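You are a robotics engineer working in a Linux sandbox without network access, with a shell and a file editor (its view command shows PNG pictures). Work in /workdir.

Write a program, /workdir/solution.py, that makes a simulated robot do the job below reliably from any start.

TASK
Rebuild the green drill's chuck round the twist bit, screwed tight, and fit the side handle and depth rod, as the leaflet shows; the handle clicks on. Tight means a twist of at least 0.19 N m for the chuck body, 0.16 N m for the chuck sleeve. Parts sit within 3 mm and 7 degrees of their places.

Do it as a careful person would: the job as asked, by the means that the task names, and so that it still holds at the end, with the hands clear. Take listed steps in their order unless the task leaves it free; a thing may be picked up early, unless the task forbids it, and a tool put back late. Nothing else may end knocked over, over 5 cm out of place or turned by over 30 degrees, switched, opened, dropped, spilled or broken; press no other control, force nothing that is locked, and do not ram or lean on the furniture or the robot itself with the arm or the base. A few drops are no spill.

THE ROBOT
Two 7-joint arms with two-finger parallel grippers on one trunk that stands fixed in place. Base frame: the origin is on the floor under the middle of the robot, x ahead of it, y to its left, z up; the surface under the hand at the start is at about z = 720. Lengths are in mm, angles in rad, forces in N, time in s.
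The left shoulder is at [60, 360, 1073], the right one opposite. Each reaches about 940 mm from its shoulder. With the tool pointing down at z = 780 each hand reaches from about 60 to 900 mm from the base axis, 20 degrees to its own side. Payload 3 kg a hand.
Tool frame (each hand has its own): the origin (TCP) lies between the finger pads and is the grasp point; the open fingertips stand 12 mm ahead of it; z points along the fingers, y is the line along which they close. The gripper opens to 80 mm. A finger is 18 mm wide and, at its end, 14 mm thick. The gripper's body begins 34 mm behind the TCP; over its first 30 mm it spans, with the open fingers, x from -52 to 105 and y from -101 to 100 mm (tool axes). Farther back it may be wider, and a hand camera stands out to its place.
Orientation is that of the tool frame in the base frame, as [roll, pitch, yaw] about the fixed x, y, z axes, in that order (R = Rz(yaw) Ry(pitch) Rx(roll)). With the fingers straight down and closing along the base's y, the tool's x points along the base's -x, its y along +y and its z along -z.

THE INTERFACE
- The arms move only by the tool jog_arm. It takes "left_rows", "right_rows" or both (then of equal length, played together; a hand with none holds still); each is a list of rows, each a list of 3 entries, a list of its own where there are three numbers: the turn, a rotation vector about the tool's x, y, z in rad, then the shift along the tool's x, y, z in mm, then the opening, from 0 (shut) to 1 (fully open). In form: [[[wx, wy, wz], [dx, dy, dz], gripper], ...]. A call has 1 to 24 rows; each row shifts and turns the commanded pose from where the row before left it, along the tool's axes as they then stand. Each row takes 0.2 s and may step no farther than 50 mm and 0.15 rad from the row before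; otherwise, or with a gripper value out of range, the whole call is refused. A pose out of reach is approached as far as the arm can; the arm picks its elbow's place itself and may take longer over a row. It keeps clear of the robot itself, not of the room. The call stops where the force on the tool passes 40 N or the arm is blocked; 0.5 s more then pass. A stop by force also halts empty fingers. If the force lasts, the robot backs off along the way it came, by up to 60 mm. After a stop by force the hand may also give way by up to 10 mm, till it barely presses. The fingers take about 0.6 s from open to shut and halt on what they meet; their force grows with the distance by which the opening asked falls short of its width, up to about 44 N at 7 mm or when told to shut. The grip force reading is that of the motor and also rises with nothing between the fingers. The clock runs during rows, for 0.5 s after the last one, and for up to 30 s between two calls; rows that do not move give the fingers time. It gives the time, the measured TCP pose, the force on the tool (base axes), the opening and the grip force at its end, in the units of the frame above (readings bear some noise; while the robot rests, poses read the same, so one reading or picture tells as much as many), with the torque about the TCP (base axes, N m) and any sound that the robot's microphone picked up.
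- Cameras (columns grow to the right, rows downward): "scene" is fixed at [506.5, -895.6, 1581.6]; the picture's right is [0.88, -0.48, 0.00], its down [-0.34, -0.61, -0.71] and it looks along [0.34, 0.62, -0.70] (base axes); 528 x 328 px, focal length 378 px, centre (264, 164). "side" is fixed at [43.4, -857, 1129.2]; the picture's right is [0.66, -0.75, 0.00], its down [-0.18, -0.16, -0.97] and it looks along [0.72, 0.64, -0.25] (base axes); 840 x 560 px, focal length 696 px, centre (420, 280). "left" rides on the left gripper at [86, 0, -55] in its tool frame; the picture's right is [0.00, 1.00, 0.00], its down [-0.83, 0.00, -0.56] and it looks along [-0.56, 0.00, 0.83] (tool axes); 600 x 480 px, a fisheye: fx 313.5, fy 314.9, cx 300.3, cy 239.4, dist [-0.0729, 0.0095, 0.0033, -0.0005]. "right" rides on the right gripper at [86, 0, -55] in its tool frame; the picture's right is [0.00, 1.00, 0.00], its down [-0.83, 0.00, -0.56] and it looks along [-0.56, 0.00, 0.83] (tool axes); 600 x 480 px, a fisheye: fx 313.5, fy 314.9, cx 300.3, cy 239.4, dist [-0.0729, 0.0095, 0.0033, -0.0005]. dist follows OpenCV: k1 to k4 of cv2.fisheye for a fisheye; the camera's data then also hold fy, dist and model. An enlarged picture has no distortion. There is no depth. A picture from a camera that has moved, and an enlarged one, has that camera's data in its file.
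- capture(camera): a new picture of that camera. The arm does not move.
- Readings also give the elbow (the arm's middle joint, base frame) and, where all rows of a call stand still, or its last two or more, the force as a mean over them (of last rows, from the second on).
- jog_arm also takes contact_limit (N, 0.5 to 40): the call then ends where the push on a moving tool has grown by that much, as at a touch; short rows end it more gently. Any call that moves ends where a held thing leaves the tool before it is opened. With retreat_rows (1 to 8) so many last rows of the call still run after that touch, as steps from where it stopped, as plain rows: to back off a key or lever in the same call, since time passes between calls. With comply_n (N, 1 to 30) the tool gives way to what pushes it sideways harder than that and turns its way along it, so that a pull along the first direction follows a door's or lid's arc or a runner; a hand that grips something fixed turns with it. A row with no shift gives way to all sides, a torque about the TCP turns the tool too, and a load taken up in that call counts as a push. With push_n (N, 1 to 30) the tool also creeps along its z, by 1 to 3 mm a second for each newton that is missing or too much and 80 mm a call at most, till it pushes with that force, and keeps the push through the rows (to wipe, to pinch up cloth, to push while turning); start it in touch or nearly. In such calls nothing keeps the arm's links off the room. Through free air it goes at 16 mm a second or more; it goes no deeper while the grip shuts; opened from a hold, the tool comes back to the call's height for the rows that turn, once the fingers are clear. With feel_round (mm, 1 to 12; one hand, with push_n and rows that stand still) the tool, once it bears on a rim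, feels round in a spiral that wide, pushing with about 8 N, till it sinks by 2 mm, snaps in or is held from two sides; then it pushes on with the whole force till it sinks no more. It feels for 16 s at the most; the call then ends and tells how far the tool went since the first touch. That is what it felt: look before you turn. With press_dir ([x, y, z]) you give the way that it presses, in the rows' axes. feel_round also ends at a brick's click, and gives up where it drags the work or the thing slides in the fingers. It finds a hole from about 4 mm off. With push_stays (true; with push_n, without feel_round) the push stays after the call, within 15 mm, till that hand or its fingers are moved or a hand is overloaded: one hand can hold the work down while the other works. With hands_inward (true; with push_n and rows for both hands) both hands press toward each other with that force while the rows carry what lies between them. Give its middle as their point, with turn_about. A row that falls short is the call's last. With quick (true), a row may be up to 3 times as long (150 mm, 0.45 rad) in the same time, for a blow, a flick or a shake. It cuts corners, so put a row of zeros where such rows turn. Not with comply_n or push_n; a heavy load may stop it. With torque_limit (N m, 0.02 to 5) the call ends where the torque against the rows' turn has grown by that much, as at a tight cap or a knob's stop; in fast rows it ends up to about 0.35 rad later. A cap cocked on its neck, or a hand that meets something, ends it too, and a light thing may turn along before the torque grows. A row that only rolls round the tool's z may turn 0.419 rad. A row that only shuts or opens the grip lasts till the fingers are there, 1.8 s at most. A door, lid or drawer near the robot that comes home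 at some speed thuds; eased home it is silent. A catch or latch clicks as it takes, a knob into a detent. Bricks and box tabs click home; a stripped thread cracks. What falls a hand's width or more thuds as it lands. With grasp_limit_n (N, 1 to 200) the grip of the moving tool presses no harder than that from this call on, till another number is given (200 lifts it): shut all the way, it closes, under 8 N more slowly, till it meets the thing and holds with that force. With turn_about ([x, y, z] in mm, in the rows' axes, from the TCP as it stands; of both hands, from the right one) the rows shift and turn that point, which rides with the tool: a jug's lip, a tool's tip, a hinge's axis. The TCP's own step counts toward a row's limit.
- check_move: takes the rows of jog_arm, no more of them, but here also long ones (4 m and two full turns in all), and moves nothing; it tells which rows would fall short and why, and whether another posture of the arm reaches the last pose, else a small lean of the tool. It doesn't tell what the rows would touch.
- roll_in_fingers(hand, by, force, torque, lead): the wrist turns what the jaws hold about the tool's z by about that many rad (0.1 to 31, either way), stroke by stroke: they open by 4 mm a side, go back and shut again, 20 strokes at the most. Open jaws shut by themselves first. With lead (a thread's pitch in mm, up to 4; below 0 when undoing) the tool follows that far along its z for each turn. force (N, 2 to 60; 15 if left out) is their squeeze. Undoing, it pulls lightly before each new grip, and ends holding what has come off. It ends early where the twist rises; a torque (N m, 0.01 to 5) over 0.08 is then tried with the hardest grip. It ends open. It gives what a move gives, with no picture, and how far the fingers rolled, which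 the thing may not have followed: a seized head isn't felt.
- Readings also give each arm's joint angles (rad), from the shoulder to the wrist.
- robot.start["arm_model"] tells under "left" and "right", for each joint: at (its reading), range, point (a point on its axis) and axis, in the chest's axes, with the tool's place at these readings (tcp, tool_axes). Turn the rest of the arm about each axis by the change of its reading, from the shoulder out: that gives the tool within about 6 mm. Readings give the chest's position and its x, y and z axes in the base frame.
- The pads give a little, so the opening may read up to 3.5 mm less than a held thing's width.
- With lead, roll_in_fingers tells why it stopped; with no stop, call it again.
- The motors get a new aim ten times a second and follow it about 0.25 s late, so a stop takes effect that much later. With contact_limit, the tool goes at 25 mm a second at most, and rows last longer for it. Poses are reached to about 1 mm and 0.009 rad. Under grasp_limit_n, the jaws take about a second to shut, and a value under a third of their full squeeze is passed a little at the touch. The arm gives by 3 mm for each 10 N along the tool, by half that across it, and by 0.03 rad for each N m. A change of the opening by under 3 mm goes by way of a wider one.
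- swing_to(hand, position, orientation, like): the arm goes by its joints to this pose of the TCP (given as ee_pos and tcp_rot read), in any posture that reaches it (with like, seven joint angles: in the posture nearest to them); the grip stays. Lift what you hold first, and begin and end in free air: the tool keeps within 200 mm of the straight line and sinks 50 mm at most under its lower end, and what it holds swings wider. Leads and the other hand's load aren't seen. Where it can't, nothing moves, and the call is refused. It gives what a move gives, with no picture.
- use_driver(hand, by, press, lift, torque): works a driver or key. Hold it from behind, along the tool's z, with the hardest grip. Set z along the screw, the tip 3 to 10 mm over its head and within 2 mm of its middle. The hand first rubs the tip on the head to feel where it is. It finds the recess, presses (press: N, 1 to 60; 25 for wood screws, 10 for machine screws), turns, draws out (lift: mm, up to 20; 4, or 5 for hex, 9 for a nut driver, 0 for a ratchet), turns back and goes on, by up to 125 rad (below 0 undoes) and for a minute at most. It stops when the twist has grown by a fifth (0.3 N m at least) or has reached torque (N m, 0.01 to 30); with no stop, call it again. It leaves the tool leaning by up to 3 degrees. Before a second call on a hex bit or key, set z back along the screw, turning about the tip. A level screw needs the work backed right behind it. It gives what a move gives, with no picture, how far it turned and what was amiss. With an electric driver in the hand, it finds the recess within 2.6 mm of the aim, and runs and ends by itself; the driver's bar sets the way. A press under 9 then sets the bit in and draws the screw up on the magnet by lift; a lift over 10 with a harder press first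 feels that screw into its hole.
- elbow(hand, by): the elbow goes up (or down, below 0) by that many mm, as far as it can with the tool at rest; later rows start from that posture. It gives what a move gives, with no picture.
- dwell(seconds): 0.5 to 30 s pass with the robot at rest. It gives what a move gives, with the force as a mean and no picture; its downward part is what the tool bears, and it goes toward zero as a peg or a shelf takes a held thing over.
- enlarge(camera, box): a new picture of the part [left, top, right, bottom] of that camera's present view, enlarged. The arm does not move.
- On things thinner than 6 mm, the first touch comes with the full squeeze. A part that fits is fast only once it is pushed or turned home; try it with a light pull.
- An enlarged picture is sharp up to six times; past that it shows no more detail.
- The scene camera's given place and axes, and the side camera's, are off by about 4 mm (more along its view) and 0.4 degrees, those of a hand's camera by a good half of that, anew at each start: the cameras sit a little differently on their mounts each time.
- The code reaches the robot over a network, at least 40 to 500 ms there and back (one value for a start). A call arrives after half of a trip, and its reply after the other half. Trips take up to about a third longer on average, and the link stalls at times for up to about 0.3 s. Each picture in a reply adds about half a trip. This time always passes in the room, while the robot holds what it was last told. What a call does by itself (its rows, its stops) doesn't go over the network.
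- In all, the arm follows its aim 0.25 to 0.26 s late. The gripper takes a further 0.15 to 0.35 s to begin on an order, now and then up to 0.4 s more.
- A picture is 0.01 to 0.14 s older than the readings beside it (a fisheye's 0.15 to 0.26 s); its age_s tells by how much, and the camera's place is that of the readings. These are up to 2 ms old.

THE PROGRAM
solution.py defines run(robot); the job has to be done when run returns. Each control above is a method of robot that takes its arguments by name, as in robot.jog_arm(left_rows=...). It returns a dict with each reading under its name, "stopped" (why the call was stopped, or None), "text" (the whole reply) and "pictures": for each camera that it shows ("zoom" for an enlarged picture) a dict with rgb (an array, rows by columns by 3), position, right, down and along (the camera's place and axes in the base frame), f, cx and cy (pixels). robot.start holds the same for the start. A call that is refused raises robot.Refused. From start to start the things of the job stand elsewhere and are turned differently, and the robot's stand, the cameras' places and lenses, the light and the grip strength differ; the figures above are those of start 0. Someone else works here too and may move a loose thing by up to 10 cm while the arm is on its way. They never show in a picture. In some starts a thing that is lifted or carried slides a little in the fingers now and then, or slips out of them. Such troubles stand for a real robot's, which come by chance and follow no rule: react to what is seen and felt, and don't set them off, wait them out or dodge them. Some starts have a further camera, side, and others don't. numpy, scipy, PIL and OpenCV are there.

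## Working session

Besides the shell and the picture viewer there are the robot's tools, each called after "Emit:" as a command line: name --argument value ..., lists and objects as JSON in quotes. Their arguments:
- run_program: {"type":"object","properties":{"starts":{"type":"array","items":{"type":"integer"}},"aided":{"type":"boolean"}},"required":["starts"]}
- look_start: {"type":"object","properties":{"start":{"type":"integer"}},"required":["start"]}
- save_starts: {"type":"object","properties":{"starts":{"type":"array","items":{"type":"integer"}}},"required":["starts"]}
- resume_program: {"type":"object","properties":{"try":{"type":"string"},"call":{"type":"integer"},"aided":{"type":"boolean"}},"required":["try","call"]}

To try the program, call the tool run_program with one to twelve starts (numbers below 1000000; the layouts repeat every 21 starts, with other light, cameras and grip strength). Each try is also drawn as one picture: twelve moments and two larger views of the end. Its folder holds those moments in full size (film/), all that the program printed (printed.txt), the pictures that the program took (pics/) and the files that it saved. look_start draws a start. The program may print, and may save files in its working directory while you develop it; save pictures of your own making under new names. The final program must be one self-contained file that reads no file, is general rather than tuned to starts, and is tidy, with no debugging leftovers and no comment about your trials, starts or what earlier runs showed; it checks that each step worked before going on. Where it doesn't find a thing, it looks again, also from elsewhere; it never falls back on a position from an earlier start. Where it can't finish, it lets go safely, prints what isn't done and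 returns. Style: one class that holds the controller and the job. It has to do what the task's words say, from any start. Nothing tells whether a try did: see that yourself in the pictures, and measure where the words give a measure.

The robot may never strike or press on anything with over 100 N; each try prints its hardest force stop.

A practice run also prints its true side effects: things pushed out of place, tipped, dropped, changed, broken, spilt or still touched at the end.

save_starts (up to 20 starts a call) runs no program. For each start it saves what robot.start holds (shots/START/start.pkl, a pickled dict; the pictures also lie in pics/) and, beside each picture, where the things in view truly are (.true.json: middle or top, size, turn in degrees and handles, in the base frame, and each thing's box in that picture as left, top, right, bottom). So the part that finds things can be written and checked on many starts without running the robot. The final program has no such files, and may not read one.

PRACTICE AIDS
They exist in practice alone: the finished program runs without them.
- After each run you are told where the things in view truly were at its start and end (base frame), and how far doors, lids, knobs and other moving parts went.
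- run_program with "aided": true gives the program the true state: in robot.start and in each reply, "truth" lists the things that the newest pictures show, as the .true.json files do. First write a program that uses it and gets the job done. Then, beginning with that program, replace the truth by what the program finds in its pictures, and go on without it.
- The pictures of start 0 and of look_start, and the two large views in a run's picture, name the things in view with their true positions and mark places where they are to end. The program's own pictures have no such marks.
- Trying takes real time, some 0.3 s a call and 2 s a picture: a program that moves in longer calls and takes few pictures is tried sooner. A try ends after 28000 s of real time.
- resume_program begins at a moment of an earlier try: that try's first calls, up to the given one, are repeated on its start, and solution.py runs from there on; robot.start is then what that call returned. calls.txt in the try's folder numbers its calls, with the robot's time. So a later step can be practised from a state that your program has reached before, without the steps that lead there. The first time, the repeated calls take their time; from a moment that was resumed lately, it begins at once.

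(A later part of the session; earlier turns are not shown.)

```bash
cd /workdir; cat a.py
```

```text
"""Rebuilds the drill's chuck round the twist bit and fits the side handle and the depth rod.

Lengths are in mm and angles in rad. A pose is a 4 x 4 matrix; a hold is the pose of a part in the
tool's frame. Things are found as patches in the hand cameras' pictures and measured by fitting
their edges. A part that no hand can take straight to its place is set down and gripped anew.
"""
from itertools import product
from types import SimpleNamespace as Record

import cv2
import numpy as np
from scipy.sparse.csgraph import shortest_path
from scipy.spatial import ConvexHull, cKDTree
from scipy.spatial.transform import Rotation as Rot

DEG = np.pi / 180
UP = np.array([0.0, 0.0, 1.0])
DOWN = np.diag([-1.0, 1.0, -1.0])
SIDE = {'right': 1, 'left': -1}
TABLE = 720.0
PAD = 3.8                   # the pads' middle along the tool's z
LEAST_ROOM = 3.0            # what the hand keeps from things that it is not to touch


# ---------------------------------------------------------------- poses

def pose(p=(0, 0, 0), turn=(0, 0, 0)):
    T = np.eye(4)
    T[:3, :3] = turn if np.ndim(turn) == 2 else Rot.from_rotvec(turn).as_matrix()
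    T[:3, 3] = p
    return T


def upright(p=(0, 0, 0), yaw=0.0):
    return pose(p, yaw * UP)


def inv(T):
    return np.linalg.inv(T)


def apply(T, X):
    return np.asarray(X, float) @ T[:3, :3].T + T[:3, 3]


def shifted(T, by):
    return pose(by) @ T


def raised(T, by):
    return shifted(T, by * UP)


def turned(T, centre, turn):
    return pose(centre, turn) @ shifted(T, -np.asarray(centre))


def yaw_of(T):
    return np.arctan2(T[1, 0], T[0, 0])


def wrap(a, period=2 * np.pi):
    return (a + period / 2) % period - period / 2


def gap(A, B):
    """The distance and the angle between two poses."""
    return np.linalg.norm(A[:3, 3] - B[:3, 3]), Rot.from_matrix(A[:3, :3].T @ B[:3, :3]).magnitude()


def swing(a, b):
    """The shortest turn from the direction a to the direction b, as a rotation vector."""
    axis = np.cross(a, b)
    size = np.linalg.norm(axis)
    return (axis / size if size > 1e-9 else np.array([0.0, 1.0, 0.0])) * np.arctan2(size, np.dot(a, b))


def tool_at(p, yaw=0.0, lean=0.0, back=PAD):
    """A tool pose with p between the pads. The camera sits opposite to yaw; the fingers lean toward yaw."""
    R = Rot.from_euler('ZY', [yaw, -lean]).as_matrix() @ DOWN
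    return pose(np.asarray(p, float) - back * R[:, 2], R)


def wrist_yaw(hand, T):
    """The yaw of one or more tool poses, within that wrist's range."""
    middle = SIDE[hand] * 62 * DEG
    return middle + wrap(np.arctan2(-T[..., 1, 0] - T[..., 0, 1], T[..., 1, 1] - T[..., 0, 0]) - middle)


def split(hand, T):
    """A tool pose as position, lean (a rotation vector) and yaw."""
    return np.r_[T[:3, 3], swing(-UP, T[:3, 2]), wrist_yaw(hand, T)]


def line(hand, A, B, step, turn, eased=False):
    """The poses after A on the straight way to B; if eased, they close up toward both ends."""
    a = split(hand, A)
    d = split(hand, B) - a
    n = max(np.linalg.norm(d[:3]) / step, (np.linalg.norm(d[3:6]) + abs(d[6])) / turn, 0.1)
    n = int(np.ceil(1.5 * n + 1 if eased else n))
    s = np.arange(1, n + 1) / n
    s = s * s * (3 - 2 * s) if eased else s
    return [pose(v[:3], v[3:6]) @ upright(yaw=v[6]) @ pose(turn=DOWN) for v in a + np.outer(s, d)]


# ---------------------------------------------------------------- shapes
# A shape has convex solids, whose outline is seen, and marks: edges on its faces. An edge is
# sampled as rows of point, direction and the normal of its face.

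def lathe(*profile, at=(0, 0)):
    a = np.arange(48) * np.pi / 24
    return np.vstack([np.c_[at[0] + r * np.cos(a), at[1] + r * np.sin(a), np.full(48, z)] for r, z in profile])


def mirrored(*corners):
    return np.array([(x, s * y, z) for x, y, z in corners for s in (-1, 1)], float)


def block(lo, hi):
    return np.array(list(product(*zip(lo, hi))), float)


def circle(r, z, n, at=(0, 0), flank=False):
    a = (np.arange(n) + 0.5) * 2 * np.pi / n
    out = np.c_[np.cos(a), np.sin(a), np.zeros(n)]
    return np.c_[r * out + (*at, z), np.cross(UP, out), out if flank else np.tile(UP, (n, 1))]


def segment(a, b, n, normal=UP):
    a, b = np.array(a, float), np.array(b, float)
    along = np.linspace(0.15, 0.85, n)[:, None]
    return np.c_[a + along * (b - a), np.tile(np.r_[(b - a) / np.linalg.norm(b - a), normal], (n, 1))]


def polygon(corners, n, normal=UP):
    return np.vstack([segment(a, b, n, normal) for a, b in zip(corners, np.roll(corners, -1, 0))])


def rectangle(lo, hi, z, n, flank=False):
    E = polygon([(lo[0], lo[1], z), (hi[0], lo[1], z), (hi[0], hi[1], z), (lo[0], hi[1], z)], n)
    return np.c_[E[:, :6], np.cross(E[:, 3:6], UP)] if flank else E


def shape(solids=(), marks=(), step=1.5, floor=-np.inf):
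    """step: the spacing of the outline's samples; floor: the height under which it is hidden."""
    marks = np.vstack(marks) if len(marks) else np.zeros((0, 9))
    return Record(solids=list(solids), marks=marks, step=step, floor=floor, points=np.vstack([*solids, marks[:, :3]]))


def sunk(form, depth):
    """A shape that stands that deep in a hole."""
    return shape(form.solids, step=form.step, floor=depth + 1)


def finger_edges(width, side):
    ends = np.array([[(7.91, 9.6, 10.22), (8.49, 9.41, -4.6)], [(9.04, 8.1, -4.82), (-8.88, 8.1, -4.87)],
                     [(8.51, 0, -4.6), (8.49, 9.41, -4.6)], [(-8.46, -0.11, -4.88), (-8.88, 8.1, -4.87)],
                     [(5.85, -0.21, 12.33), (8.34, 14.18, 10.8)], [(8.34, 14.18, 10.8), (8.21, 14.45, -5.25)]])
    return np.vstack([segment(a, b, 14, (1, 0, 0)) for a, b in (ends + (0, width / 2, 0)) * (1, side, 1)])


def finger_solids(width):
    w = width / 2
    tip = block((-9.3, w - 0.5, -5.5), (9.3, w + 15, 12.8))
    shank = np.vstack([block((-9.5, w + 7.5, -5), (9.5, w + 17, -5)), block((-12, w + 15, -36), (12, w + 32, -22))])
    return [s * (1, side, 1) for s in (tip, shank) for side in (-1, 1)]


def hand_boxes(width):
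    """Boxes round the fingers, the gripper's body, its camera and the wrist, in the tool's frame."""
    w = width / 2
    finger = np.array([[(-8.5, w, -5), (8.5, w + 14.5, 12.3)], [(-9.5, w + 8, -13), (9.5, w + 21, -5)],
                       [(-10, w + 10, -34), (10, w + 27, -13)]])
    rest = [[(-25, -103, -112), (25, 103, -34)], [(-15, 40, -130), (15, 103, -112)], [(-52, -22, -90), (-25, 22, -46)],
            [(72, -16, -90), (111, 16, -50)], [(25, -10, -108), (74, 10, -70)], [(0, -70, -152), (55, -20, -108)],
            [(25, -92, -152), (80, -45, -108)], [(-47, -24, -280), (47, 24, -108)], [(-24, -47, -280), (24, 47, -108)],
            [(-37, -37, -280), (37, 37, -108)]]
    return np.vstack([finger, np.sort(finger * (1, -1, 1), 1), rest])


# The drill's frame lies on top of its collar, with x along the pistol grip.
NOSE_HEIGHT = 220.0
NOSE = shape(marks=[circle(4.9, 16.9, 24), circle(8.9, 3.85, 30, flank=True), circle(8.9, 0, 24, flank=True),
                    circle(19.55, 0, 60, flank=True), circle(21.4, -1.8, 60, flank=True),
                    circle(21.4, -21.9, 60, flank=True), circle(26.9, -21.9, 50, flank=True)])
PLATE = block((-71, -58, -220), (188, 73, -204))
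DRILL = shape(marks=[np.delete(rectangle(PLATE[0], PLATE[-1], -204, 24), np.s_[48:72], 0), NOSE.marks[::3],
                     *[circle(5, -203, 10, at) for at in ((175, -45), (-56, -45), (175, 59))]])
DRILL_BULK = [lathe((9, 0), (5, 17)), lathe((27, -22), (21.4, 0)),
              lathe((28, -22), (38, -60), (42, -85), (42, -204)), block((30, -24, -204), (160, 24, -135)),
              block((-44, 33, -204), (44, 57, -58)), block((65, 20, -204), (180, 72, -160))]

# The rack's frame lies in the middle of its top, with x along the rows of holes.
RACK_HEIGHT = 34.5
RACK_BULK = block((-85, -45, -RACK_HEIGHT), (85, 45, 0))
RACK = shape([lathe((7.5, 0.5), (7.5, 12.5), at=(60, 25)), lathe((3, 12), (3, 95), at=(60, 25)),
              *[lathe((4, 0), (3, 22), at=(x, -25)) for x in (-50, 0, 50)]],
             [rectangle(RACK_BULK[0], RACK_BULK[-1], 0, 20), rectangle(RACK_BULK[0], RACK_BULK[-1], -RACK_HEIGHT, 20, True),
              circle(4.5, 1, 10, (75, 0)), circle(4.5, 1, 10, (-75, 0))], step=6)
JAW_HOLES = [(-50, -25, -9.5), (0, -25, -9.5), (50, -25, -9.5)]
BIT_HOLE, ROD_HOLE = (0, 25, -28.5), (60, 25, -29.5)
BURR = lathe((3, 0), (3, 32), at=(-60, 25))

# The leaflet's frame lies in the middle of its lower edge, with y toward its back.
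PAGE = np.array([(-210, 0, 0), (210, 0, 0), (210, 134, 265), (-210, 134, 265)], float)
LEAFLET = shape(marks=[polygon(PAGE, 30, (0, -0.89, 0.45))])
LEAFLET_BULK = np.vstack([PAGE, PAGE[:2] + (0, 193, 0)])

# Each part's frame lies in the middle of its foot (the handle's: under its ring, x toward the lug).
RING_TOP, LUG = 18.3, 39.8
HANDLE = shape(
    [lathe((28.85, 0), (28.85, RING_TOP)), block((27, -7.4, 0), (47.5, 7.4, RING_TOP)),
     block((-46, -9, 0), (-27, 9, RING_TOP)),
     lathe((10, 42), (14.9, 48), (14.9, 134), (12, 138))[:, ::-1] * (-1, 1, 1) + (0, 0, 15)],
    [circle(21.65, RING_TOP, 60), circle(3.3, RING_TOP, 16, (LUG, 0))], step=3)

BODY_TOP, SLOT, SLOT_DEPTH = 33.0, 9.15, 15.0
SLOTS = [rectangle((4.86, -3.3), (13.44, 3.3), BODY_TOP, 7) @ np.kron(np.eye(3), upright(yaw=k * 120 * DEG)[:3, :3])
         for k in range(3)]
FACE = shape(marks=[circle(3.3, BODY_TOP, 20), circle(14.3, BODY_TOP, 36), *SLOTS])
BODY = shape([lathe((19.4, 1), (19.4, 8)), lathe((15.2, 8), (15.2, 32), (14.3, BODY_TOP))], [FACE.marks[:56]], step=2)

SLEEVE = shape([lathe((20.5, 0), (21.3, 1.5), (21.3, 21), (14.06, 36))],
               [circle(10.67, 36, 40), circle(14.06, 36, 40)], step=2)

JAW = shape([mirrored((3, 2, 0), (-3, 2, 0), (4, 3, 1.2), (-4, 3, 1.2), (4, 3, 16), (-4, 3, 16)),
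             mirrored((4, 3, 16), (4, 3, 18.3), (-3.6, 3, 16), (-6, 0.8, 16), (-0.6, 3, 30.7), (-3.6, 3, 30.7),
                      (-6, 0.8, 30.7), (-1.25, 2.3, 32), (-2.5, 2.3, 32), (-4.9, 0.6, 32))], step=0.6)

BIT = shape([lathe((2.6, 0), (3, 0.5), (3, 91), (0.3, 93))], step=1.2)
ROD = shape([lathe((2.6, 0), (3, 0.5), (3, 124.5), (2.6, 125)), lathe((7.5, 30), (7.5, 42))], step=1.2)


def edges(form, eye, hiders=()):
    """The edges of a shape that are seen from eye: rows of point and direction."""
    look = form.points.mean(0) - eye
    look /= np.linalg.norm(look)
    right = np.cross(look, (0.31, 0.52, 0.79))
    right /= np.linalg.norm(right)
    plane = np.c_[right, np.cross(look, right)]

    def flat(X):
        return (X - eye) @ plane / np.maximum((X - eye) @ look, 1)[:, None]

    def outside(E, hull):
        return (flat(E[:, :3]) @ hull.equations[:, :2].T + hull.equations[:, 2]).max(1) > 1e-3

    hulls = [ConvexHull(flat(s)) for s in form.solids]
    found = [form.marks[((eye - form.marks[:, :3]) * form.marks[:, 6:]).sum(1) > 0, :6]]
    for solid, hull in zip(form.solids, hulls):
        corner = solid[hull.vertices]
        side = np.roll(corner, -1, 0) - corner
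        length = np.linalg.norm(side, axis=1)
        s = np.arange(form.step / 2, length.sum(), form.step)
        i = np.searchsorted(np.cumsum(length), s)
        along = side[i] / length[i, None]
        E = np.c_[corner[i] + along * (s - np.cumsum(length)[i] + length[i])[:, None], along]
        for other in hulls:
            if other is not hull:
                E = E[outside(E, other)]
        found.append(E[E[:, 2] > form.floor])
    E = np.vstack(found)
    for solid in hiders:
        E = E[outside(E, ConvexHull(flat(solid)))]
    return E


# ---------------------------------------------------------------- fitting shapes to pictures

def view_of(picture, camera, hiders=()):
    """A picture with its lens, its camera's pose and the solids that may hide a part of it."""
    return Record(log=cv2.GaussianBlur(np.log(picture['rgb'].astype(np.float32) + 12), (0, 0), 1), camera=camera,
                  f=np.array([picture['f'], picture.get('fy') or picture['f']]), dist=picture.get('dist'),
                  centre=np.array([picture['cx'], picture['cy']]), hiders=list(hiders))


def project(view, X):
    c = apply(inv(view.camera), X)
    flat = c[..., :2] / np.maximum(c[..., 2:], 1)
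    if view.dist is not None:
        r = np.linalg.norm(flat, axis=-1, keepdims=True) + 1e-9
        flat = flat * np.arctan(r) * np.polyval([*view.dist[::-1], 1], np.arctan(r) ** 2) / r
    return view.f * flat + view.centre


def seen_edges(view, form, T):
    hiders = [apply(inv(T), s) for s in view.hiders]
    return edges(form, apply(inv(T), view.camera[:3, 3]), hiders)


def in_picture(view, E, T):
    """Where edges lie in a picture, their normals, and which of them are inside it."""
    uv = project(view, apply(T, E[:, :3]))
    along = project(view, apply(T, E[:, :3] + 0.05 * E[:, 3:])) - uv
    along /= np.linalg.norm(along, axis=1, keepdims=True) + 1e-12
    inside = ((uv > 4) & (uv < np.array(view.log.shape[1::-1]) - 4)).all(1)
    return uv, along[:, ::-1] * (1, -1), inside


def scale_at(view, form, T):
    return view.f[0] / np.linalg.norm(apply(T, form.points.mean(0)) - view.camera[:3, 3])


def nearest_edges(view, uv, normal, reach):
    """The offset along each normal to the best edge within reach pixels, and that edge's strength."""
    s = np.arange(-int(reach) - 2, int(reach) + 3.0)
    across = np.linspace(-3, 3, 5)[:, None] * (normal[:, None, None, ::-1] * (1, -1))
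    at = (uv[:, None, None] + s[:, None, None] * normal[:, None, None] + across - 0.5).astype(np.float32)
    at = at.reshape(len(uv), -1, 2)
    colour = cv2.remap(view.log, at[..., 0], at[..., 1], cv2.INTER_LINEAR, borderMode=cv2.BORDER_REPLICATE)
    colour = colour.reshape(len(uv), len(s), 5, 3).mean(2)
    slope = np.linalg.norm(colour[:, 2:] - colour[:, :-2], axis=2)
    before, here, after = slope[:, :-2], slope[:, 1:-1], slope[:, 2:]
    merit = ((here >= before) & (here >= after)) * np.minimum(here, 0.25) * np.exp(-1.4 * (s[2:-2] / reach) ** 2)
    best = np.arange(len(uv)), merit.argmax(1)
    a, b, c = before[best], here[best], after[best]
    offset = s[2:-2][best[1]] + np.clip(0.5 * (a - c) / (a - 2 * b + c - 1e-9), -0.5, 0.5)
    return offset, (merit[best] > 0) * np.clip((b - 0.02) / 0.06, 0, 1)


def fit(views, form, T, spread, about=None, reaches=(1.2, 0.8, 0.5, 0.3, 0.2)):
    """Refines the pose T of a shape. spread: how far it may be off (shift, turn) in the frame about.

    Returns the pose and the share of the shape's edges that the pictures bear out."""
    about = upright(apply(T, form.points.mean(0))) if about is None else about
    spread = np.asarray(spread, float)

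    def placed(x):
        return about @ pose(*(x * spread).reshape(2, 3)) @ inv(about) @ T

    x, share = np.zeros(6), 0.0
    for reach in reaches:
        found = []
        for view in views:
            E = seen_edges(view, form, placed(x))
            uv, normal, inside = in_picture(view, E, placed(x))
            if inside.sum() >= 8:
                E, uv, normal = E[inside], uv[inside], normal[inside]
                pixels = max(3.0, reach * scale_at(view, form, T))
                slope = [((project(view, apply(placed(x + 1e-3 * e), E[:, :3])) - uv) * normal).sum(1) for e in np.eye(6)]
                found.append((1e3 * np.transpose(slope), *nearest_edges(view, uv, normal, pixels), np.full(len(E), pixels)))
        if not found:
            return T, 0.0
        J, miss, weight, size = map(np.concatenate, zip(*found))
        step = np.zeros(6)
        for _ in range(12):
            w = 0.3 * weight / (1 + (4 * (miss - J @ step) / size) ** 2) ** 1.5
            step = np.linalg.solve(J.T @ (J * w[:, None]) + np.eye(6), J.T @ (w * miss) - x)
        x = x + step
        share = np.mean(np.minimum(2 * weight, 1) * (abs(miss - J @ step) < 0.6 * size))
    return placed(x), share


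def search(views, form, starts, grain, *spans):
    """The pose whose edges match best, of all start poses shifted by up to each span either way."""
    shifts = np.zeros((1, 3))
    for span in np.array(spans, float):
        n = int(np.ceil(np.linalg.norm(span) / grain))
        shifts = (shifts[:, None] + np.linspace(-1, 1, 2 * n + 1)[:, None] * span).reshape(-1, 3)
    merit = np.zeros((len(starts), len(shifts)))
    for view in views:
        blur = max(1.0, 0.6 * grain * scale_at(view, form, starts[0]))
        soft = cv2.GaussianBlur(view.log, (0, 0), blur)
        slope = np.stack([cv2.Sobel(soft, -1, 1, 0), cv2.Sobel(soft, -1, 0, 1)], -1) * blur
        for i, T in enumerate(starts):
            E = seen_edges(view, form, T)
            E = E[in_picture(view, E, T)[2]]
            if len(E) < 8:
                continue
            E = E[::1 + len(E) // 150]
            normal = in_picture(view, E, T)[1].astype(np.float32)
            uv = project(view, apply(T, E[:, :3]) + shifts[:, None]).astype(int)
            inside = ((uv >= 0) & (uv < soft.shape[1::-1])).all(2)
            uv *= inside[..., None]
            across = np.einsum('snck,nk->snc', slope[uv[..., 1], uv[..., 0]], normal)
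            merit[i] += (np.tanh(np.linalg.norm(across, axis=2)) * inside).mean(1)
    i, k = np.unravel_index(merit.argmax(), merit.shape)
    return shifted(starts[i], shifts[k])


def search_level(views, form, T, grain, span, yaws=(0,)):
    """Searches round the pose T in its level plane."""
    starts = [turned(T, apply(T, form.points.mean(0)), a * DEG * UP) for a in yaws]
    return search(views, form, starts, grain, (span, 0, 0), (0, span, 0))


# ---------------------------------------------------------------- finding things on the table

CELL = 2.0
CHART = np.stack(np.meshgrid(np.arange(500, 1000, CELL), np.arange(-680, 540, CELL), [0.0], indexing='ij'), -1)[:, :, 0]


def chart(view, z, bulk=()):
    """A wide view redrawn on the level z, as the colour's departure from the wood's; nan where hidden."""
    free = np.zeros(view.log.shape[:2], np.uint8)
    cv2.circle(free, tuple(int(c) for c in view.centre), int(0.98 * view.f[0]), 1, -1)
    free[int(0.85 * len(free)):] = 0
    for solid in (*view.hiders, *bulk):
        cv2.fillConvexPoly(free, cv2.convexHull(project(view, solid).astype(np.int32)), 0)
    uv = (project(view, CHART + z * UP) - 0.5).astype(np.float32)
    colour = cv2.remap(view.log, uv, None, cv2.INTER_LINEAR)
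    colour[cv2.remap(free, uv, None, cv2.INTER_NEAREST) == 0] = np.nan
    return colour - np.nanmedian(colour[20:170], (0, 1))


def strongest(views, z, tint, size):
    """The place on the level z that is most strongly tinted over about size mm."""
    level = sum(np.clip(np.nan_to_num(chart(view, z) @ tint), 0, 0.5) for view in views)
    level = cv2.GaussianBlur(level, (0, 0), size / CELL)
    return CHART[np.unravel_index(level.argmax(), level.shape)] + z * UP


def patches(view, form, starts, bulk):
    """Poses in which a part would cover a dark or grey patch of a wide view, the likeliest first."""
    found, charts = [], {}
    for T in starts:
        middle = apply(T, (form.points.min(0) + form.points.max(0)) / 2)
        z = round(middle[2])
        if z not in charts:
            colour = chart(view, z, bulk)
            dark = np.nan_to_num(-colour.mean(2))
            dark -= (cv2.medianBlur(np.clip(128 + 100 * dark, 0, 255).astype(np.uint8), 61) - 128.0) / 100
            odd = np.maximum((colour[..., 2] - colour[..., 0] - 0.05) / 0.1, (dark - 0.15) / 0.35)
            charts[z] = np.nan_to_num(np.clip(odd, 0, 1), nan=0.2).astype(np.float32)
        half = int(np.linalg.norm(np.ptp(form.points, axis=0)) / 2 / CELL) + 10
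        stamp = np.zeros((2 * half + 1,) * 2, np.uint8)
        for solid in form.solids:
            corners = np.round((apply(T, solid) - middle)[:, 1::-1] / CELL + half).astype(np.int32)
            cv2.fillConvexPoly(stamp, cv2.convexHull(corners), 1)
        away = cv2.distanceTransform(1 - stamp, cv2.DIST_L2, 3) * CELL
        border = (away > 3 + 0.15 * (z - TABLE)) & (away < 12 + 0.3 * (z - TABLE))
        score = cv2.filter2D(charts[z], -1, stamp / stamp.sum() - border / border.sum())
        for i, k in np.argwhere((score > 0.25) & (score == cv2.dilate(score, np.ones((15, 15))))):
            found.append((score[i, k], CHART[i, k], shifted(T, (CHART[i, k] - middle) * (1, 1, 0))))
    return sorted(found, key=lambda entry: -entry[0])


# ---------------------------------------------------------------- reach and room

def postures(model, chest, hand, poses):
    """For each tool pose: how far the joints stay from their ends (-1: out of reach), and their places."""
    poses = np.array(poses)
    lo, hi = np.array(model['range']).T + [[0.06], [-0.06]]
    lo[3], lo[2], hi[2] = 0.47, -0.7, 0.7
    out = poses[:, :2, 3] - model['point'][0][:2]
    q = np.tile([0, 0.7, 0, 1.5, 0, 0.5, 0], (len(poses), 1))
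    q[:, 0] = SIDE[hand] * np.arctan2(out[:, 1], out[:, 0])
    q[:, 6] = q[:, 0] - SIDE[hand] * wrist_yaw(hand, poses)
    for _ in range(30):
        q = np.clip(q, lo, hi)
        R, p, axes, points = np.tile(np.eye(3), (len(q), 1, 1)), np.tile(chest, (len(q), 1)), [], []
        for i, (axis, point) in enumerate(zip(np.array(model['axis']), np.array(model['point']))):
            axes.append(R @ axis)
            points.append(R @ point + p)
            R = R @ Rot.from_rotvec(np.outer(q[:, i] - model['at'][i], axis)).as_matrix()
            p = points[-1] - R @ point
        tcp, axes, points = R @ model['tcp'] + p, np.stack(axes, 1), np.stack(points, 1)
        turn = poses[:, :3, :3] @ np.array(model['tool_axes']) @ R.transpose(0, 2, 1)
        miss = np.c_[(poses[:, :3, 3] - tcp) / 300, Rot.from_matrix(turn).as_rotvec()][..., None]
        reached = np.linalg.norm(miss[..., 0], axis=1) < 0.004
        if reached.all():
            break
        J = np.concatenate([np.cross(axes, tcp[:, None] - points) / 300, axes], 2)
        pull = (J @ miss)[..., 0]
        J = J * ~((q <= lo) & (pull < 0) | (q >= hi) & (pull > 0))[..., None]
        step = (J @ np.linalg.solve(J.transpose(0, 2, 1) @ J + 1e-3 * np.eye(6), miss))[..., 0]
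        q = q + step / np.maximum(1, abs(step).max(1, keepdims=True) / 0.3)
    spare = np.maximum(np.minimum(q - lo, hi - q)[:, [3, 5, 6]].min(1), 0)
    return np.where(reached, spare, -1.0), points


def skin(solids, step):
    """Points on the surface of convex solids, about step apart."""
    found = []
    for solid in solids:
        for a, b, c in solid[ConvexHull(solid).simplices]:
            n = int(np.linalg.norm([b - a, c - a], axis=1).max() / step) + 2
            s, t = np.array(np.triu_indices(n + 1)) / n
            found.append(a + np.outer(s, b - a) + np.outer(1 - t, c - a))
    X = np.vstack(found)
    return X[np.unique(np.round(X / step), axis=0, return_index=True)[1]]


def room(T, boxes, points):
    """The least distance, up to 25 mm, from boxes that ride at T to the points. The table counts for less."""
    middle, half = boxes.mean(1), (boxes[:, 1] - boxes[:, 0]) / 2
    least = min(25.0, LEAST_ROOM + ((apply(T, middle)[:, 2] - half @ abs(T[2, :3])).min() - TABLE) / 2.5)
    X = apply(inv(T), points)
    X = X[((X > boxes.min((0, 1)) - 25) & (X < boxes.max((0, 1)) + 25)).all(1)]
    if len(X):
        least = min(least, np.sqrt((np.maximum(abs(X[:, None] - middle) - half, 0) ** 2).sum(2).min()))
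    return least


def cheapest_route(nodes, length, cost):
    """The cheapest chain from the first node to the second. A leg is costed only once it looks worth it."""
    weight = np.array([[length(a, b) for b in nodes] for a in nodes])
    costed = set()
    while True:
        total, before = shortest_path(weight, indices=1, return_predecessors=True)
        if np.isinf(total[0]):
            return None
        chain = [0]
        while chain[-1] != 1:
            chain.append(before[chain[-1]])
        legs = set(zip(chain, chain[1:])) - costed
        if not legs:
            return [nodes[i] for i in chain[1:]]
        for i, k in legs:
            weight[i, k] = weight[k, i] = weight[i, k] + cost(nodes[i], nodes[k])
            costed |= {(i, k), (k, i)}


# ---------------------------------------------------------------- the parts

def grips(point, width, leans=(0,), yaws=(0, 180), back=PAD, final=False):
    """Ways to grip a part, in its own frame. With a final one it can be put in its place."""
    return [Record(pose=tool_at(point, yaw * DEG, lean * DEG, back), width=width, final=final)
            for yaw in yaws for lean in leans]


def resting(form, up):
    """The pose of a part that lies on the table with its direction up upward."""
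    T = pose(turn=swing(np.array(up) / np.linalg.norm(up), UP))
    return raised(T, TABLE - apply(T, form.points)[:, 2].min())


def new_part(name, form, ways, ups, round_part=True):
    return Record(name=name, form=form, grips=ways, rests=[resting(form, up) for up in ups], round=round_part,
                  spins=[upright(yaw=a * DEG) for a in (range(0, 360, 10) if round_part else [0])],
                  skin=skin(form.solids, 4), boxes=np.array([(s.min(0), s.max(0)) for s in form.solids]),
                  pose=None, depth=0.0, last_seen=None)


def new_parts():
    """The handle, the chuck body, the three jaws, the bit, the sleeve and the rod."""
    leans = (-40, -20, 0, 20, 40)
    handle = grips((0, 0, 12.5), 57.5, yaws=(180, 160, 200), final=True) + grips((-62, 0, 16), 30, leans)
    body = grips((0, 0, 23.5), 30.5, yaws=[0], final=True) + grips((0, 0, 23.5), 30.5, (-45, -25, 25), [0])
    jaw = grips((3, 0, 21.5), 6, final=True) + grips((4.5, 0, 22.5), 6, (-15, -8, 8, 15), final=True)
    jaw += grips((-0.9, 0, 21), 9.8, (-12, 0, 12), (90, 270))
    bit = grips((0, 0, 72), 6, (35, 42, 50), [0], final=True)
    sleeve = grips((0, 0, 15), 42.5, [-52], [0], 6, True) + grips((0, 0, 14), 42.5, (-30, 0, 30), [0])
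    rod = grips((0, 0, 114), 6, (38, 45, 52), [0], final=True)
    return [new_part('side handle', HANDLE, handle, [UP], False), new_part('chuck body', BODY, body, [UP]),
            *[new_part('chuck jaw', JAW, jaw, [UP], False) for _ in range(3)], new_part('twist bit', BIT, bit, []),
            new_part('chuck sleeve', SLEEVE, sleeve, [UP]), new_part('depth rod', ROD, rod, [])]
```

```bash
cd /workdir; sed -n 1,330p b.py
```

```text
# ---------------------------------------------------------------- the robot at work

MOUNT = pose((85.5, 0, -55), [[0, -0.8268, -0.5624], [1, 0, 0], [0, -0.5624, 0.8268]])
HOME = {hand: tool_at((480, -380 * side, 1030)) for hand, side in SIDE.items()}
LOOKOUTS = [('right', tool_at((540, -330, 1060))), ('left', tool_at((540, 220, 1060))),
            ('right', tool_at((830, -290, 1020), 95 * DEG)), ('right', tool_at((580, -100, 1040))),
            ('left', tool_at((760, 190, 1020), -70 * DEG)), ('right', tool_at((660, -480, 1000))),
            ('left', tool_at((600, 330, 1000)))]
DETOURS = [(0, 0, 45), (0, 0, 130), (0, 0, 240), (-60, 0, 0), (-150, 0, 0), (-70, 0, 70), (-150, 0, 130), (-150, 0, 270)]


class Job:
    """Drives both arms through the job. A step that goes wrong raises RuntimeError and is tried again."""

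    def __init__(self, robot):
        self.robot = robot
        self.state = dict(robot.start)
        self.at_rest = False
        self.opening = dict.fromkeys(SIDE, 80.0)
        self.mount = dict.fromkeys(SIDE, MOUNT)
        self.parts = new_parts()
        self.handle, self.body, *self.jaws, self.bit, self.sleeve, self.rod = self.parts
        self.held = self.drill = None
        self.bulk, self.fixtures = [], np.zeros((1, 3))

    # ------------------------------------------------------------ moving

    def call(self, control, **arguments):
        """Calls a control and keeps its readings; notices when the held part is lost."""
        reply = getattr(self.robot, control)(**arguments)
        self.state.update(reply)
        self.at_rest = control in ('dwell', 'capture', 'enlarge')
        held = self.held
        if held and ('left the tool' in (reply.get('stopped') or '') or self.width(held.hand) < held.grip.width / 2):
            held.part.last_seen = apply(self.tool(held.hand) @ held.hold, held.part.skin.mean(0))
            self.held = None
            raise RuntimeError(f'the {held.part.name} slipped out of the fingers')
        return reply

    def tool(self, hand):
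        return pose(self.state[hand + '_ee_pos'], Rot.from_euler('xyz', self.state[hand + '_tcp_rot']).as_matrix())

    def width(self, hand):
        return self.state[hand + '_width']

    def jog(self, hand, steps, **options):
        """Moves by steps in the tool's own frame. Returns why it stopped, if a stop was asked for."""
        rows = [[Rot.from_matrix(D[:3, :3]).as_rotvec().tolist(), D[:3, 3].tolist(), self.opening[hand] / 80]
                for D in steps]
        for i in range(0, len(rows), 24):
            stopped = self.call('jog_arm', **{hand + '_rows': rows[i:i + 24]}, **options)['stopped']
            if stopped and not options:
                raise RuntimeError(f'the {hand} hand met something')
            if stopped:
                return stopped
        return None

    def play(self, hand, poses, **options):
        return self.jog(hand, [inv(A) @ B for A, B in zip([self.tool(hand), *poses], poses)], **options)

    def go(self, hand, goal, step=10.0, **options):
        return self.play(hand, line(hand, self.tool(hand), goal, step, 0.06), **options)

    def lift(self, hand, by):
        self.go(hand, self.within_reach(hand, raised(self.tool(hand), by)), 8)

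    def settle(self, hand, goal, within=0.6):
        """Goes to a near pose, and corrects what the joints' friction leaves over."""
        for _ in range(4):
            T = self.tool(hand)
            far, askew = gap(T, goal)
            if np.linalg.norm((T - goal)[:2, 3]) < within and far < 2 and askew < 0.5 * DEG:
                break
            self.go(hand, shifted(goal, 0.4 * (T - goal)[:3, 3]) if far < 2.5 else goal)

    def grip(self, hand, width, squeeze=200):
        self.opening[hand] = min(width, 80.0)
        self.jog(hand, [pose()], grasp_limit_n=squeeze)
        return self.width(hand)

    def press(self, hand, force, **options):
        self.jog(hand, [pose()] * 4, push_n=force, press_dir=(-self.tool(hand)[2, :3]).tolist(), **options)

    def obstacles(self, but=None):
        standing = [part for part in self.parts if part.pose is not None and part is not but]
        return np.vstack([self.fixtures, *[apply(part.pose, part.skin) for part in standing]])

    def postures(self, hand, poses):
        return postures(self.robot.start['arm_model'][hand], self.state['chest position'], hand, poses)

    def within_reach(self, hand, T):
        """The tool pose T, leaned away from the shoulder if the arm would not reach it otherwise."""
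        out = (T[:3, 3] - self.robot.start['arm_model'][hand]['point'][0]) * (1, 1, 0)
        axis = np.cross(out, UP) / np.linalg.norm(out)
        poses = [turned(T, T[:3, 3], a * DEG * axis) for a in (0, 3, 6, 10, 15)]
        return poses[np.argmax(self.postures(hand, poses)[0] > 0.1)]

    def clearance(self, hand, poses, width, points):
        """The room round the arm and its load at each tool pose (-1: out of reach), and the joints' spare."""
        spare, joints = self.postures(hand, poses)
        rooms, boxes, tree = np.full(len(poses), -1.0), hand_boxes(width), cKDTree(points[::3])
        for i in np.flatnonzero(spare >= 0):
            arm = np.vstack([np.linspace(joints[i, 4], end, 6) for end in (apply(poses[i], (0, 0, -207)), joints[i, 3])])
            rooms[i] = min(room(poses[i], boxes, points), max(0, tree.query(arm, distance_upper_bound=90)[0].min() - 62))
            if self.held and self.held.hand == hand:
                rooms[i] = min(rooms[i], room(poses[i] @ self.held.hold, self.held.part.boxes, points))
        return rooms, spare

    def travel(self, hand, goal):
        """Goes to a pose by a route that keeps clear of everything; the other hand makes way first."""
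        if goal is not HOME[hand]:
            self.park('left' if hand == 'right' else 'right')
        ends, points = [self.tool(hand), goal], self.obstacles()
        width = self.width(hand) if self.held and self.held.hand == hand else self.opening[hand]
        nodes = ends + [self.within_reach(hand, shifted(T, by)) for T in ends for by in DETOURS]
        rooms = self.clearance(hand, nodes, width, points)[0]
        nodes = ends + [T for T, free in zip(nodes[2:], rooms[2:]) if free >= LEAST_ROOM]

        def length(A, B):
            d = split(hand, B) - split(hand, A)
            return 50 + max(np.linalg.norm(d[:3]), 300 * np.linalg.norm(d[3:]))

        def cost(A, B):
            poses = line(hand, A, B, 14, 0.1)
            free = self.clearance(hand, poses, width, points)[0]
            wanted = [min(20, *(r + 0.15 * gap(T, end)[0] for r, end in zip(rooms, ends))) for T in poses]
            if free.min() < min(1, rooms[0]):
                return np.inf
            return 30 * np.maximum(wanted - free - 1, 0).sum()

        route = cheapest_route(nodes, length, cost)
        if route is None:
            raise RuntimeError(f'the {hand} hand has no free way')
        self.play(hand, [T for A, B in zip([ends[0], *route], route) for T in line(hand, A, B, 47, 0.14, eased=True)])
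        far, askew = gap(self.tool(hand), goal)
        if far > 10 or askew > 4 * DEG:
            raise RuntimeError(f'the {hand} hand fell short of its aim')

    def park(self, hand):
        """Takes a hand home and lets its elbow come back to the middle."""
        if gap(self.tool(hand), HOME[hand])[0] > 15:
            self.travel(hand, HOME[hand])
            if abs(self.state[hand + '_joint angles'][2]) > 0.3:
                self.call('swing_to', hand=hand, position=HOME[hand][:3, 3].tolist(), orientation=[np.pi, 0, np.pi],
                          like=[0, -0.2, 0, 2.4, 0, 0.9, 0])

    # ------------------------------------------------------------ seeing

    def picture(self, hand, control, **arguments):
        if not self.at_rest:
            self.call('dwell', seconds=0.5)
        T = self.tool(hand)
        picture = self.call(control, camera=hand, **arguments)['pictures']['zoom' if arguments else hand]
        return view_of(picture, T @ self.mount[hand], [apply(T, s) for s in finger_solids(self.width(hand))])

    def zoom(self, hand, X, margin=6.0):
        """Enlarged views of the points X: one, or one of each end if they spread far."""
        lens = view_of(self.robot.start['pictures'][hand], self.tool(hand) @ self.mount[hand])
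        uv = project(lens, X)
        along = uv[:, np.ptp(uv, axis=0).argmax()]
        along = along - along.min()
        groups = [uv] if along.max() < 220 else [uv[along < 0.42 * along.max()], uv[along > 0.58 * along.max()]]
        views = []
        for uv in groups:
            half = np.ptp(uv, axis=0).max() / 2 + margin * lens.f[0] / np.linalg.norm(X.mean(0) - lens.camera[:3, 3])
            half = np.clip(half, 45, 200)
            middle = np.clip((uv.min(0) + uv.max(0)) / 2, half, np.array(lens.log.shape[1::-1]) - half)
            views.append(self.picture(hand, 'enlarge', box=[int(v) for v in (*(middle - half), *(middle + half))]))
        return views

    def calibrate(self, hand):
        """Finds how the hand's camera sits on its mount from the edges of the fingers."""
        for width in (56, 48, 64):
            fingers = [finger_edges(self.grip(hand, width), side) for side in (-1, 1)]
            T, form = self.tool(hand), shape(marks=fingers)
            views = [view for E in fingers for view in self.zoom(hand, apply(T, E[:, :3]))]
            for view in views:
                view.hiders = []
            guess = search(views, form, [T], 0.7, *(views[0].camera[:3, :3] * (5, 5, 10)).T)
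            seen, share = fit(views, form, guess, [4] * 3 + [0.003] * 3, T, (1.5, 1, 0.6, 0.4, 0.3, 0.2, 0.2))
            if share > 0.55:
                self.mount[hand] = inv(seen) @ views[0].camera
                return
            self.go(hand, shifted(T, (-20, 0, 0)))
        raise RuntimeError(f"the {hand} hand's camera does not show its fingers")

    def measure(self, hand, form, P, span, yaws=(0,), height=0.3, tilt=0.0):
        """The pose of a thing that stands within span of the pose P, and how well it is borne out."""
        X = apply(P, skin(form.solids, 5) if form.solids else form.points)
        views = self.zoom(hand, X[X[:, 2] > P[2, 3] + form.floor], span + 2)
        P = search_level(views, form, P, max(0.45, span / 11), span, yaws)
        return fit(views, form, P, (3, 3, height, tilt, tilt, 0.1 if len(yaws) > 1 else 0))

    def check_hold(self):
        """Measures how the held part sits in the fingers."""
        held = self.held
        T, form = self.tool(held.hand), held.part.form
        views = self.zoom(held.hand, apply(T @ held.hold, held.part.skin))
        down = T[:3, 1] * T[2, 1] - UP
        down /= np.linalg.norm(down)
        pads = pose(apply(T, (0, 0, PAD)), np.c_[np.cross(T[:3, 1], down), T[:3, 1], down])
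        fits = []
        for slide, span, turns in ((0, 1.5, [0]), (6, 9, range(-6, 7, 3)), (6, 9, range(-24, 25, 4))):
            starts = [shifted(turned(T @ held.hold, pads[:3, 3], a * DEG * T[:3, 1]), slide * down) for a in turns]
            P = search(views, form, starts, max(0.5, form.step / 2), 0.15 * span * pads[:3, 0], span * down)
            P, share = fit(views, form, P, (0.5, 0.4, 3, 0.01, 0.04, 0.03), pads)
            fits.append((share - 0.05 * len(fits), inv(T) @ P))
            if share > 0.8:
                break
        share, hold = max(fits, key=lambda entry: entry[0])
        if share > 0.45:
            held.hold = hold

    def spot(self, hand, parts, view=None):
        """Looks for loose parts from where the hand is."""
        view = view or self.picture(hand, 'capture')
        for part in parts:
            bulk = self.bulk + [apply(p.pose, s) for p in self.parts if p.pose is not None for s in p.form.solids]
            starts = [upright(yaw=a * DEG) @ rest for rest in part.rests
                      for a in ([0] if part.round and abs(rest[2, 2]) > 0.99 else range(0, 360, 10))]
            tried = []
            for _, place, P in patches(view, part.form, starts, bulk):
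                if len(tried) == 3 or part.pose is not None:
                    break
                if all(np.linalg.norm(place - other) > 25 for other in tried):
                    tried.append(place)
                    P, share = self.measure(hand, part.form, P, 13, range(-8, 9, 2) if len(starts) > 3 else [0])
                    if share > 0.6:
                        part.pose = P

    def locate(self, part):
        """Looks for a part from one lookout after another, the nearest to where it was last seen first."""
        lookouts = LOOKOUTS[2:] + LOOKOUTS[:2]
        if part.last_seen is not None:
            hand = 'right' if part.last_seen[1] < 0 else 'left'
            lookouts = [(hand, tool_at((max(part.last_seen[0] - 120, 500), part.last_seen[1], 930))), *LOOKOUTS]
        for hand, T in lookouts:
            self.opening[hand] = 0.0
            if self.clearance(hand, [T], 0, self.obstacles())[0][0] > 15:
                self.travel(hand, T)
                self.spot(hand, [part])
            if part.pose is not None:
                return
        raise RuntimeError(f'the {part.name} is nowhere to be seen')

    def find_fixtures(self, views):
        """Finds the drill by its green, the rack by the rod's red stop, and the leaflet behind them."""
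        near = strongest(views, TABLE + 50, (-1, 1, 0), 25)
        drill = search_level(views, DRILL, upright((*near[:2], TABLE + NOSE_HEIGHT)), 5, 90, range(0, 360, 5))
        drill, drill_share = fit(views, DRILL, drill, (5, 5, 0, 0, 0, 0.1), reaches=(5, 4, 3, 2))
        near = strongest(views[1:], TABLE + RACK_HEIGHT + 7, (1, -1, 0), 4)
        starts = [upright(near - 7 * UP, a * DEG) @ pose((-60, -25, 0)) for a in range(0, 360, 3)]
        rack = search(views[1:], RACK, starts, 2.5, (7, 0, 0), (0, 7, 0))
        rack, rack_share = fit(views[1:], RACK, rack, (3, 3, 0, 0, 0, 0.05), reaches=(3, 2, 2))
        if drill_share < 0.62 or rack_share < 0.68:
            return None
        scene = self.robot.start['pictures']['scene']
        scene = [view_of(scene, pose(scene['position'], np.transpose([scene[k] for k in ('right', 'down', 'along')])))]
        starts = [drill @ upright((200, 170, -NOSE_HEIGHT), a * DEG) for a in range(-24, 25, 4)]
        leaflet = search(scene, LEAFLET, starts, 9, 350 * drill[:3, 0], 110 * drill[:3, 1])
        leaflet = fit(scene, LEAFLET, leaflet, (10, 10, 3, 0, 0, 0.1), reaches=(20, 12, 12))[0]
        self.drill = drill
        self.bulk = [apply(drill, s) for s in DRILL_BULK] + [apply(rack, BURR), apply(leaflet, LEAFLET_BULK)]
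        boards = [apply(drill, PLATE) - 3 * UP, apply(rack, RACK_BULK) - 3 * UP]
        self.fixtures = np.vstack([skin(self.bulk[:-1] + boards, 6), skin(self.bulk[-1:], 12) - 12 * leaflet[:3, 1]])
        return rack

    def survey(self):
        """Finds everything on the table."""
        for hand in SIDE:
            self.calibrate(hand)
        for aside in ((0, 0, 0), (40, 70, -10), (-30, -70, 0)):
            views = []
            for hand, T in LOOKOUTS[:2]:
                self.opening[hand] = 0.0
                self.play(hand, line(hand, self.tool(hand), shifted(T, aside), 47, 0.14, eased=True))
                views.append(self.picture(hand, 'capture'))
            rack = self.find_fixtures(views)
            if rack is not None:
                break
        else:
            raise RuntimeError('the drill and the rack are not to be seen')
        for part, hole in zip([*self.jaws, self.bit, self.rod], [*JAW_HOLES, BIT_HOLE, ROD_HOLE]):
            part.pose, part.depth = rack @ pose(hole), -hole[2]
        for (hand, _), view in zip(LOOKOUTS, views):
            self.spot(hand, [part for part in self.parts if part.pose is None], view)
        for part in self.parts:
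            if part.pose is None:
                self.locate(part)
        self.opening['right'] = 80.0
        for yaw in (0, 60, -45):
            self.travel('right', self.within_reach('right', tool_at(self.drill[:3, 3] + 50 * UP, yaw * DEG)))
            drill, share = self.measure('right', NOSE, self.drill, 6, height=0.7)
            if share > 0.55:
                self.drill = drill
                return
        raise RuntimeError("the drill's spindle is not to be seen")

    # ------------------------------------------------------------ taking and carrying

    def ways(self, part, places, margin, rises, choice, hands=SIDE):
        """The grips out of choice that are within reach and have room on a part at each of the places."""
        points, found = self.obstacles(part), []
        for hand, grip in product(hands, choice):
            options = [(i, P @ spin) for (i, P), spin in product(enumerate(places), part.spins)
                       if (P @ spin @ grip.pose)[2, 2] < -0.5]
            if options:
                poses = [raised(P @ grip.pose, by) for _, P in options for by in rises]
                rooms, spare = np.reshape(self.clearance(hand, poses, grip.width + margin, points), (2, len(options), -1)).min(2)
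                for (i, P), T, free, slack in zip(options, poses[::len(rises)], rooms, spare):
                    if free >= LEAST_ROOM and slack > 0.02:
                        cost = 3 / free + 0.05 / slack + 0.05 * abs(wrist_yaw(hand, T)) + T[2, 2] + 1
                        found.append(Record(hand=hand, grip=grip, key=(hand, id(grip)), index=i, place=P, cost=cost))
        return found

    def free_places(self, part):
        """Poses in which a part can be set down in front of the drill, where both hands reach it."""
        tree = cKDTree(self.obstacles(part)[:, :2])
        spots = apply(self.drill, list(product(range(-300, 150, 25), (-130, -155, -180), [0]))) * (1, 1, 0)
        merit = np.minimum(tree.query(spots[:, :2])[0], 0.5 * np.ptp(part.skin, axis=0).max() + 70) - 0.2 * abs(spots[:, 1])
        spot = spots[merit.argmax()]
        places = []
        for rest in part.rests:
            rest = shifted(rest, apply(rest, part.skin).mean(0) * (-1, -1, 0))
            places += [upright(spot, a * DEG) @ rest for a in ([0] if part.round and abs(rest[2, 2]) > 0.99 else range(0, 360, 30))]
        return [P for P in places if tree.query(apply(P, part.skin)[:, :2])[0].min() > 12
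                and apply(inv(self.drill) @ P, part.skin)[:, 1].min() > -235]
```

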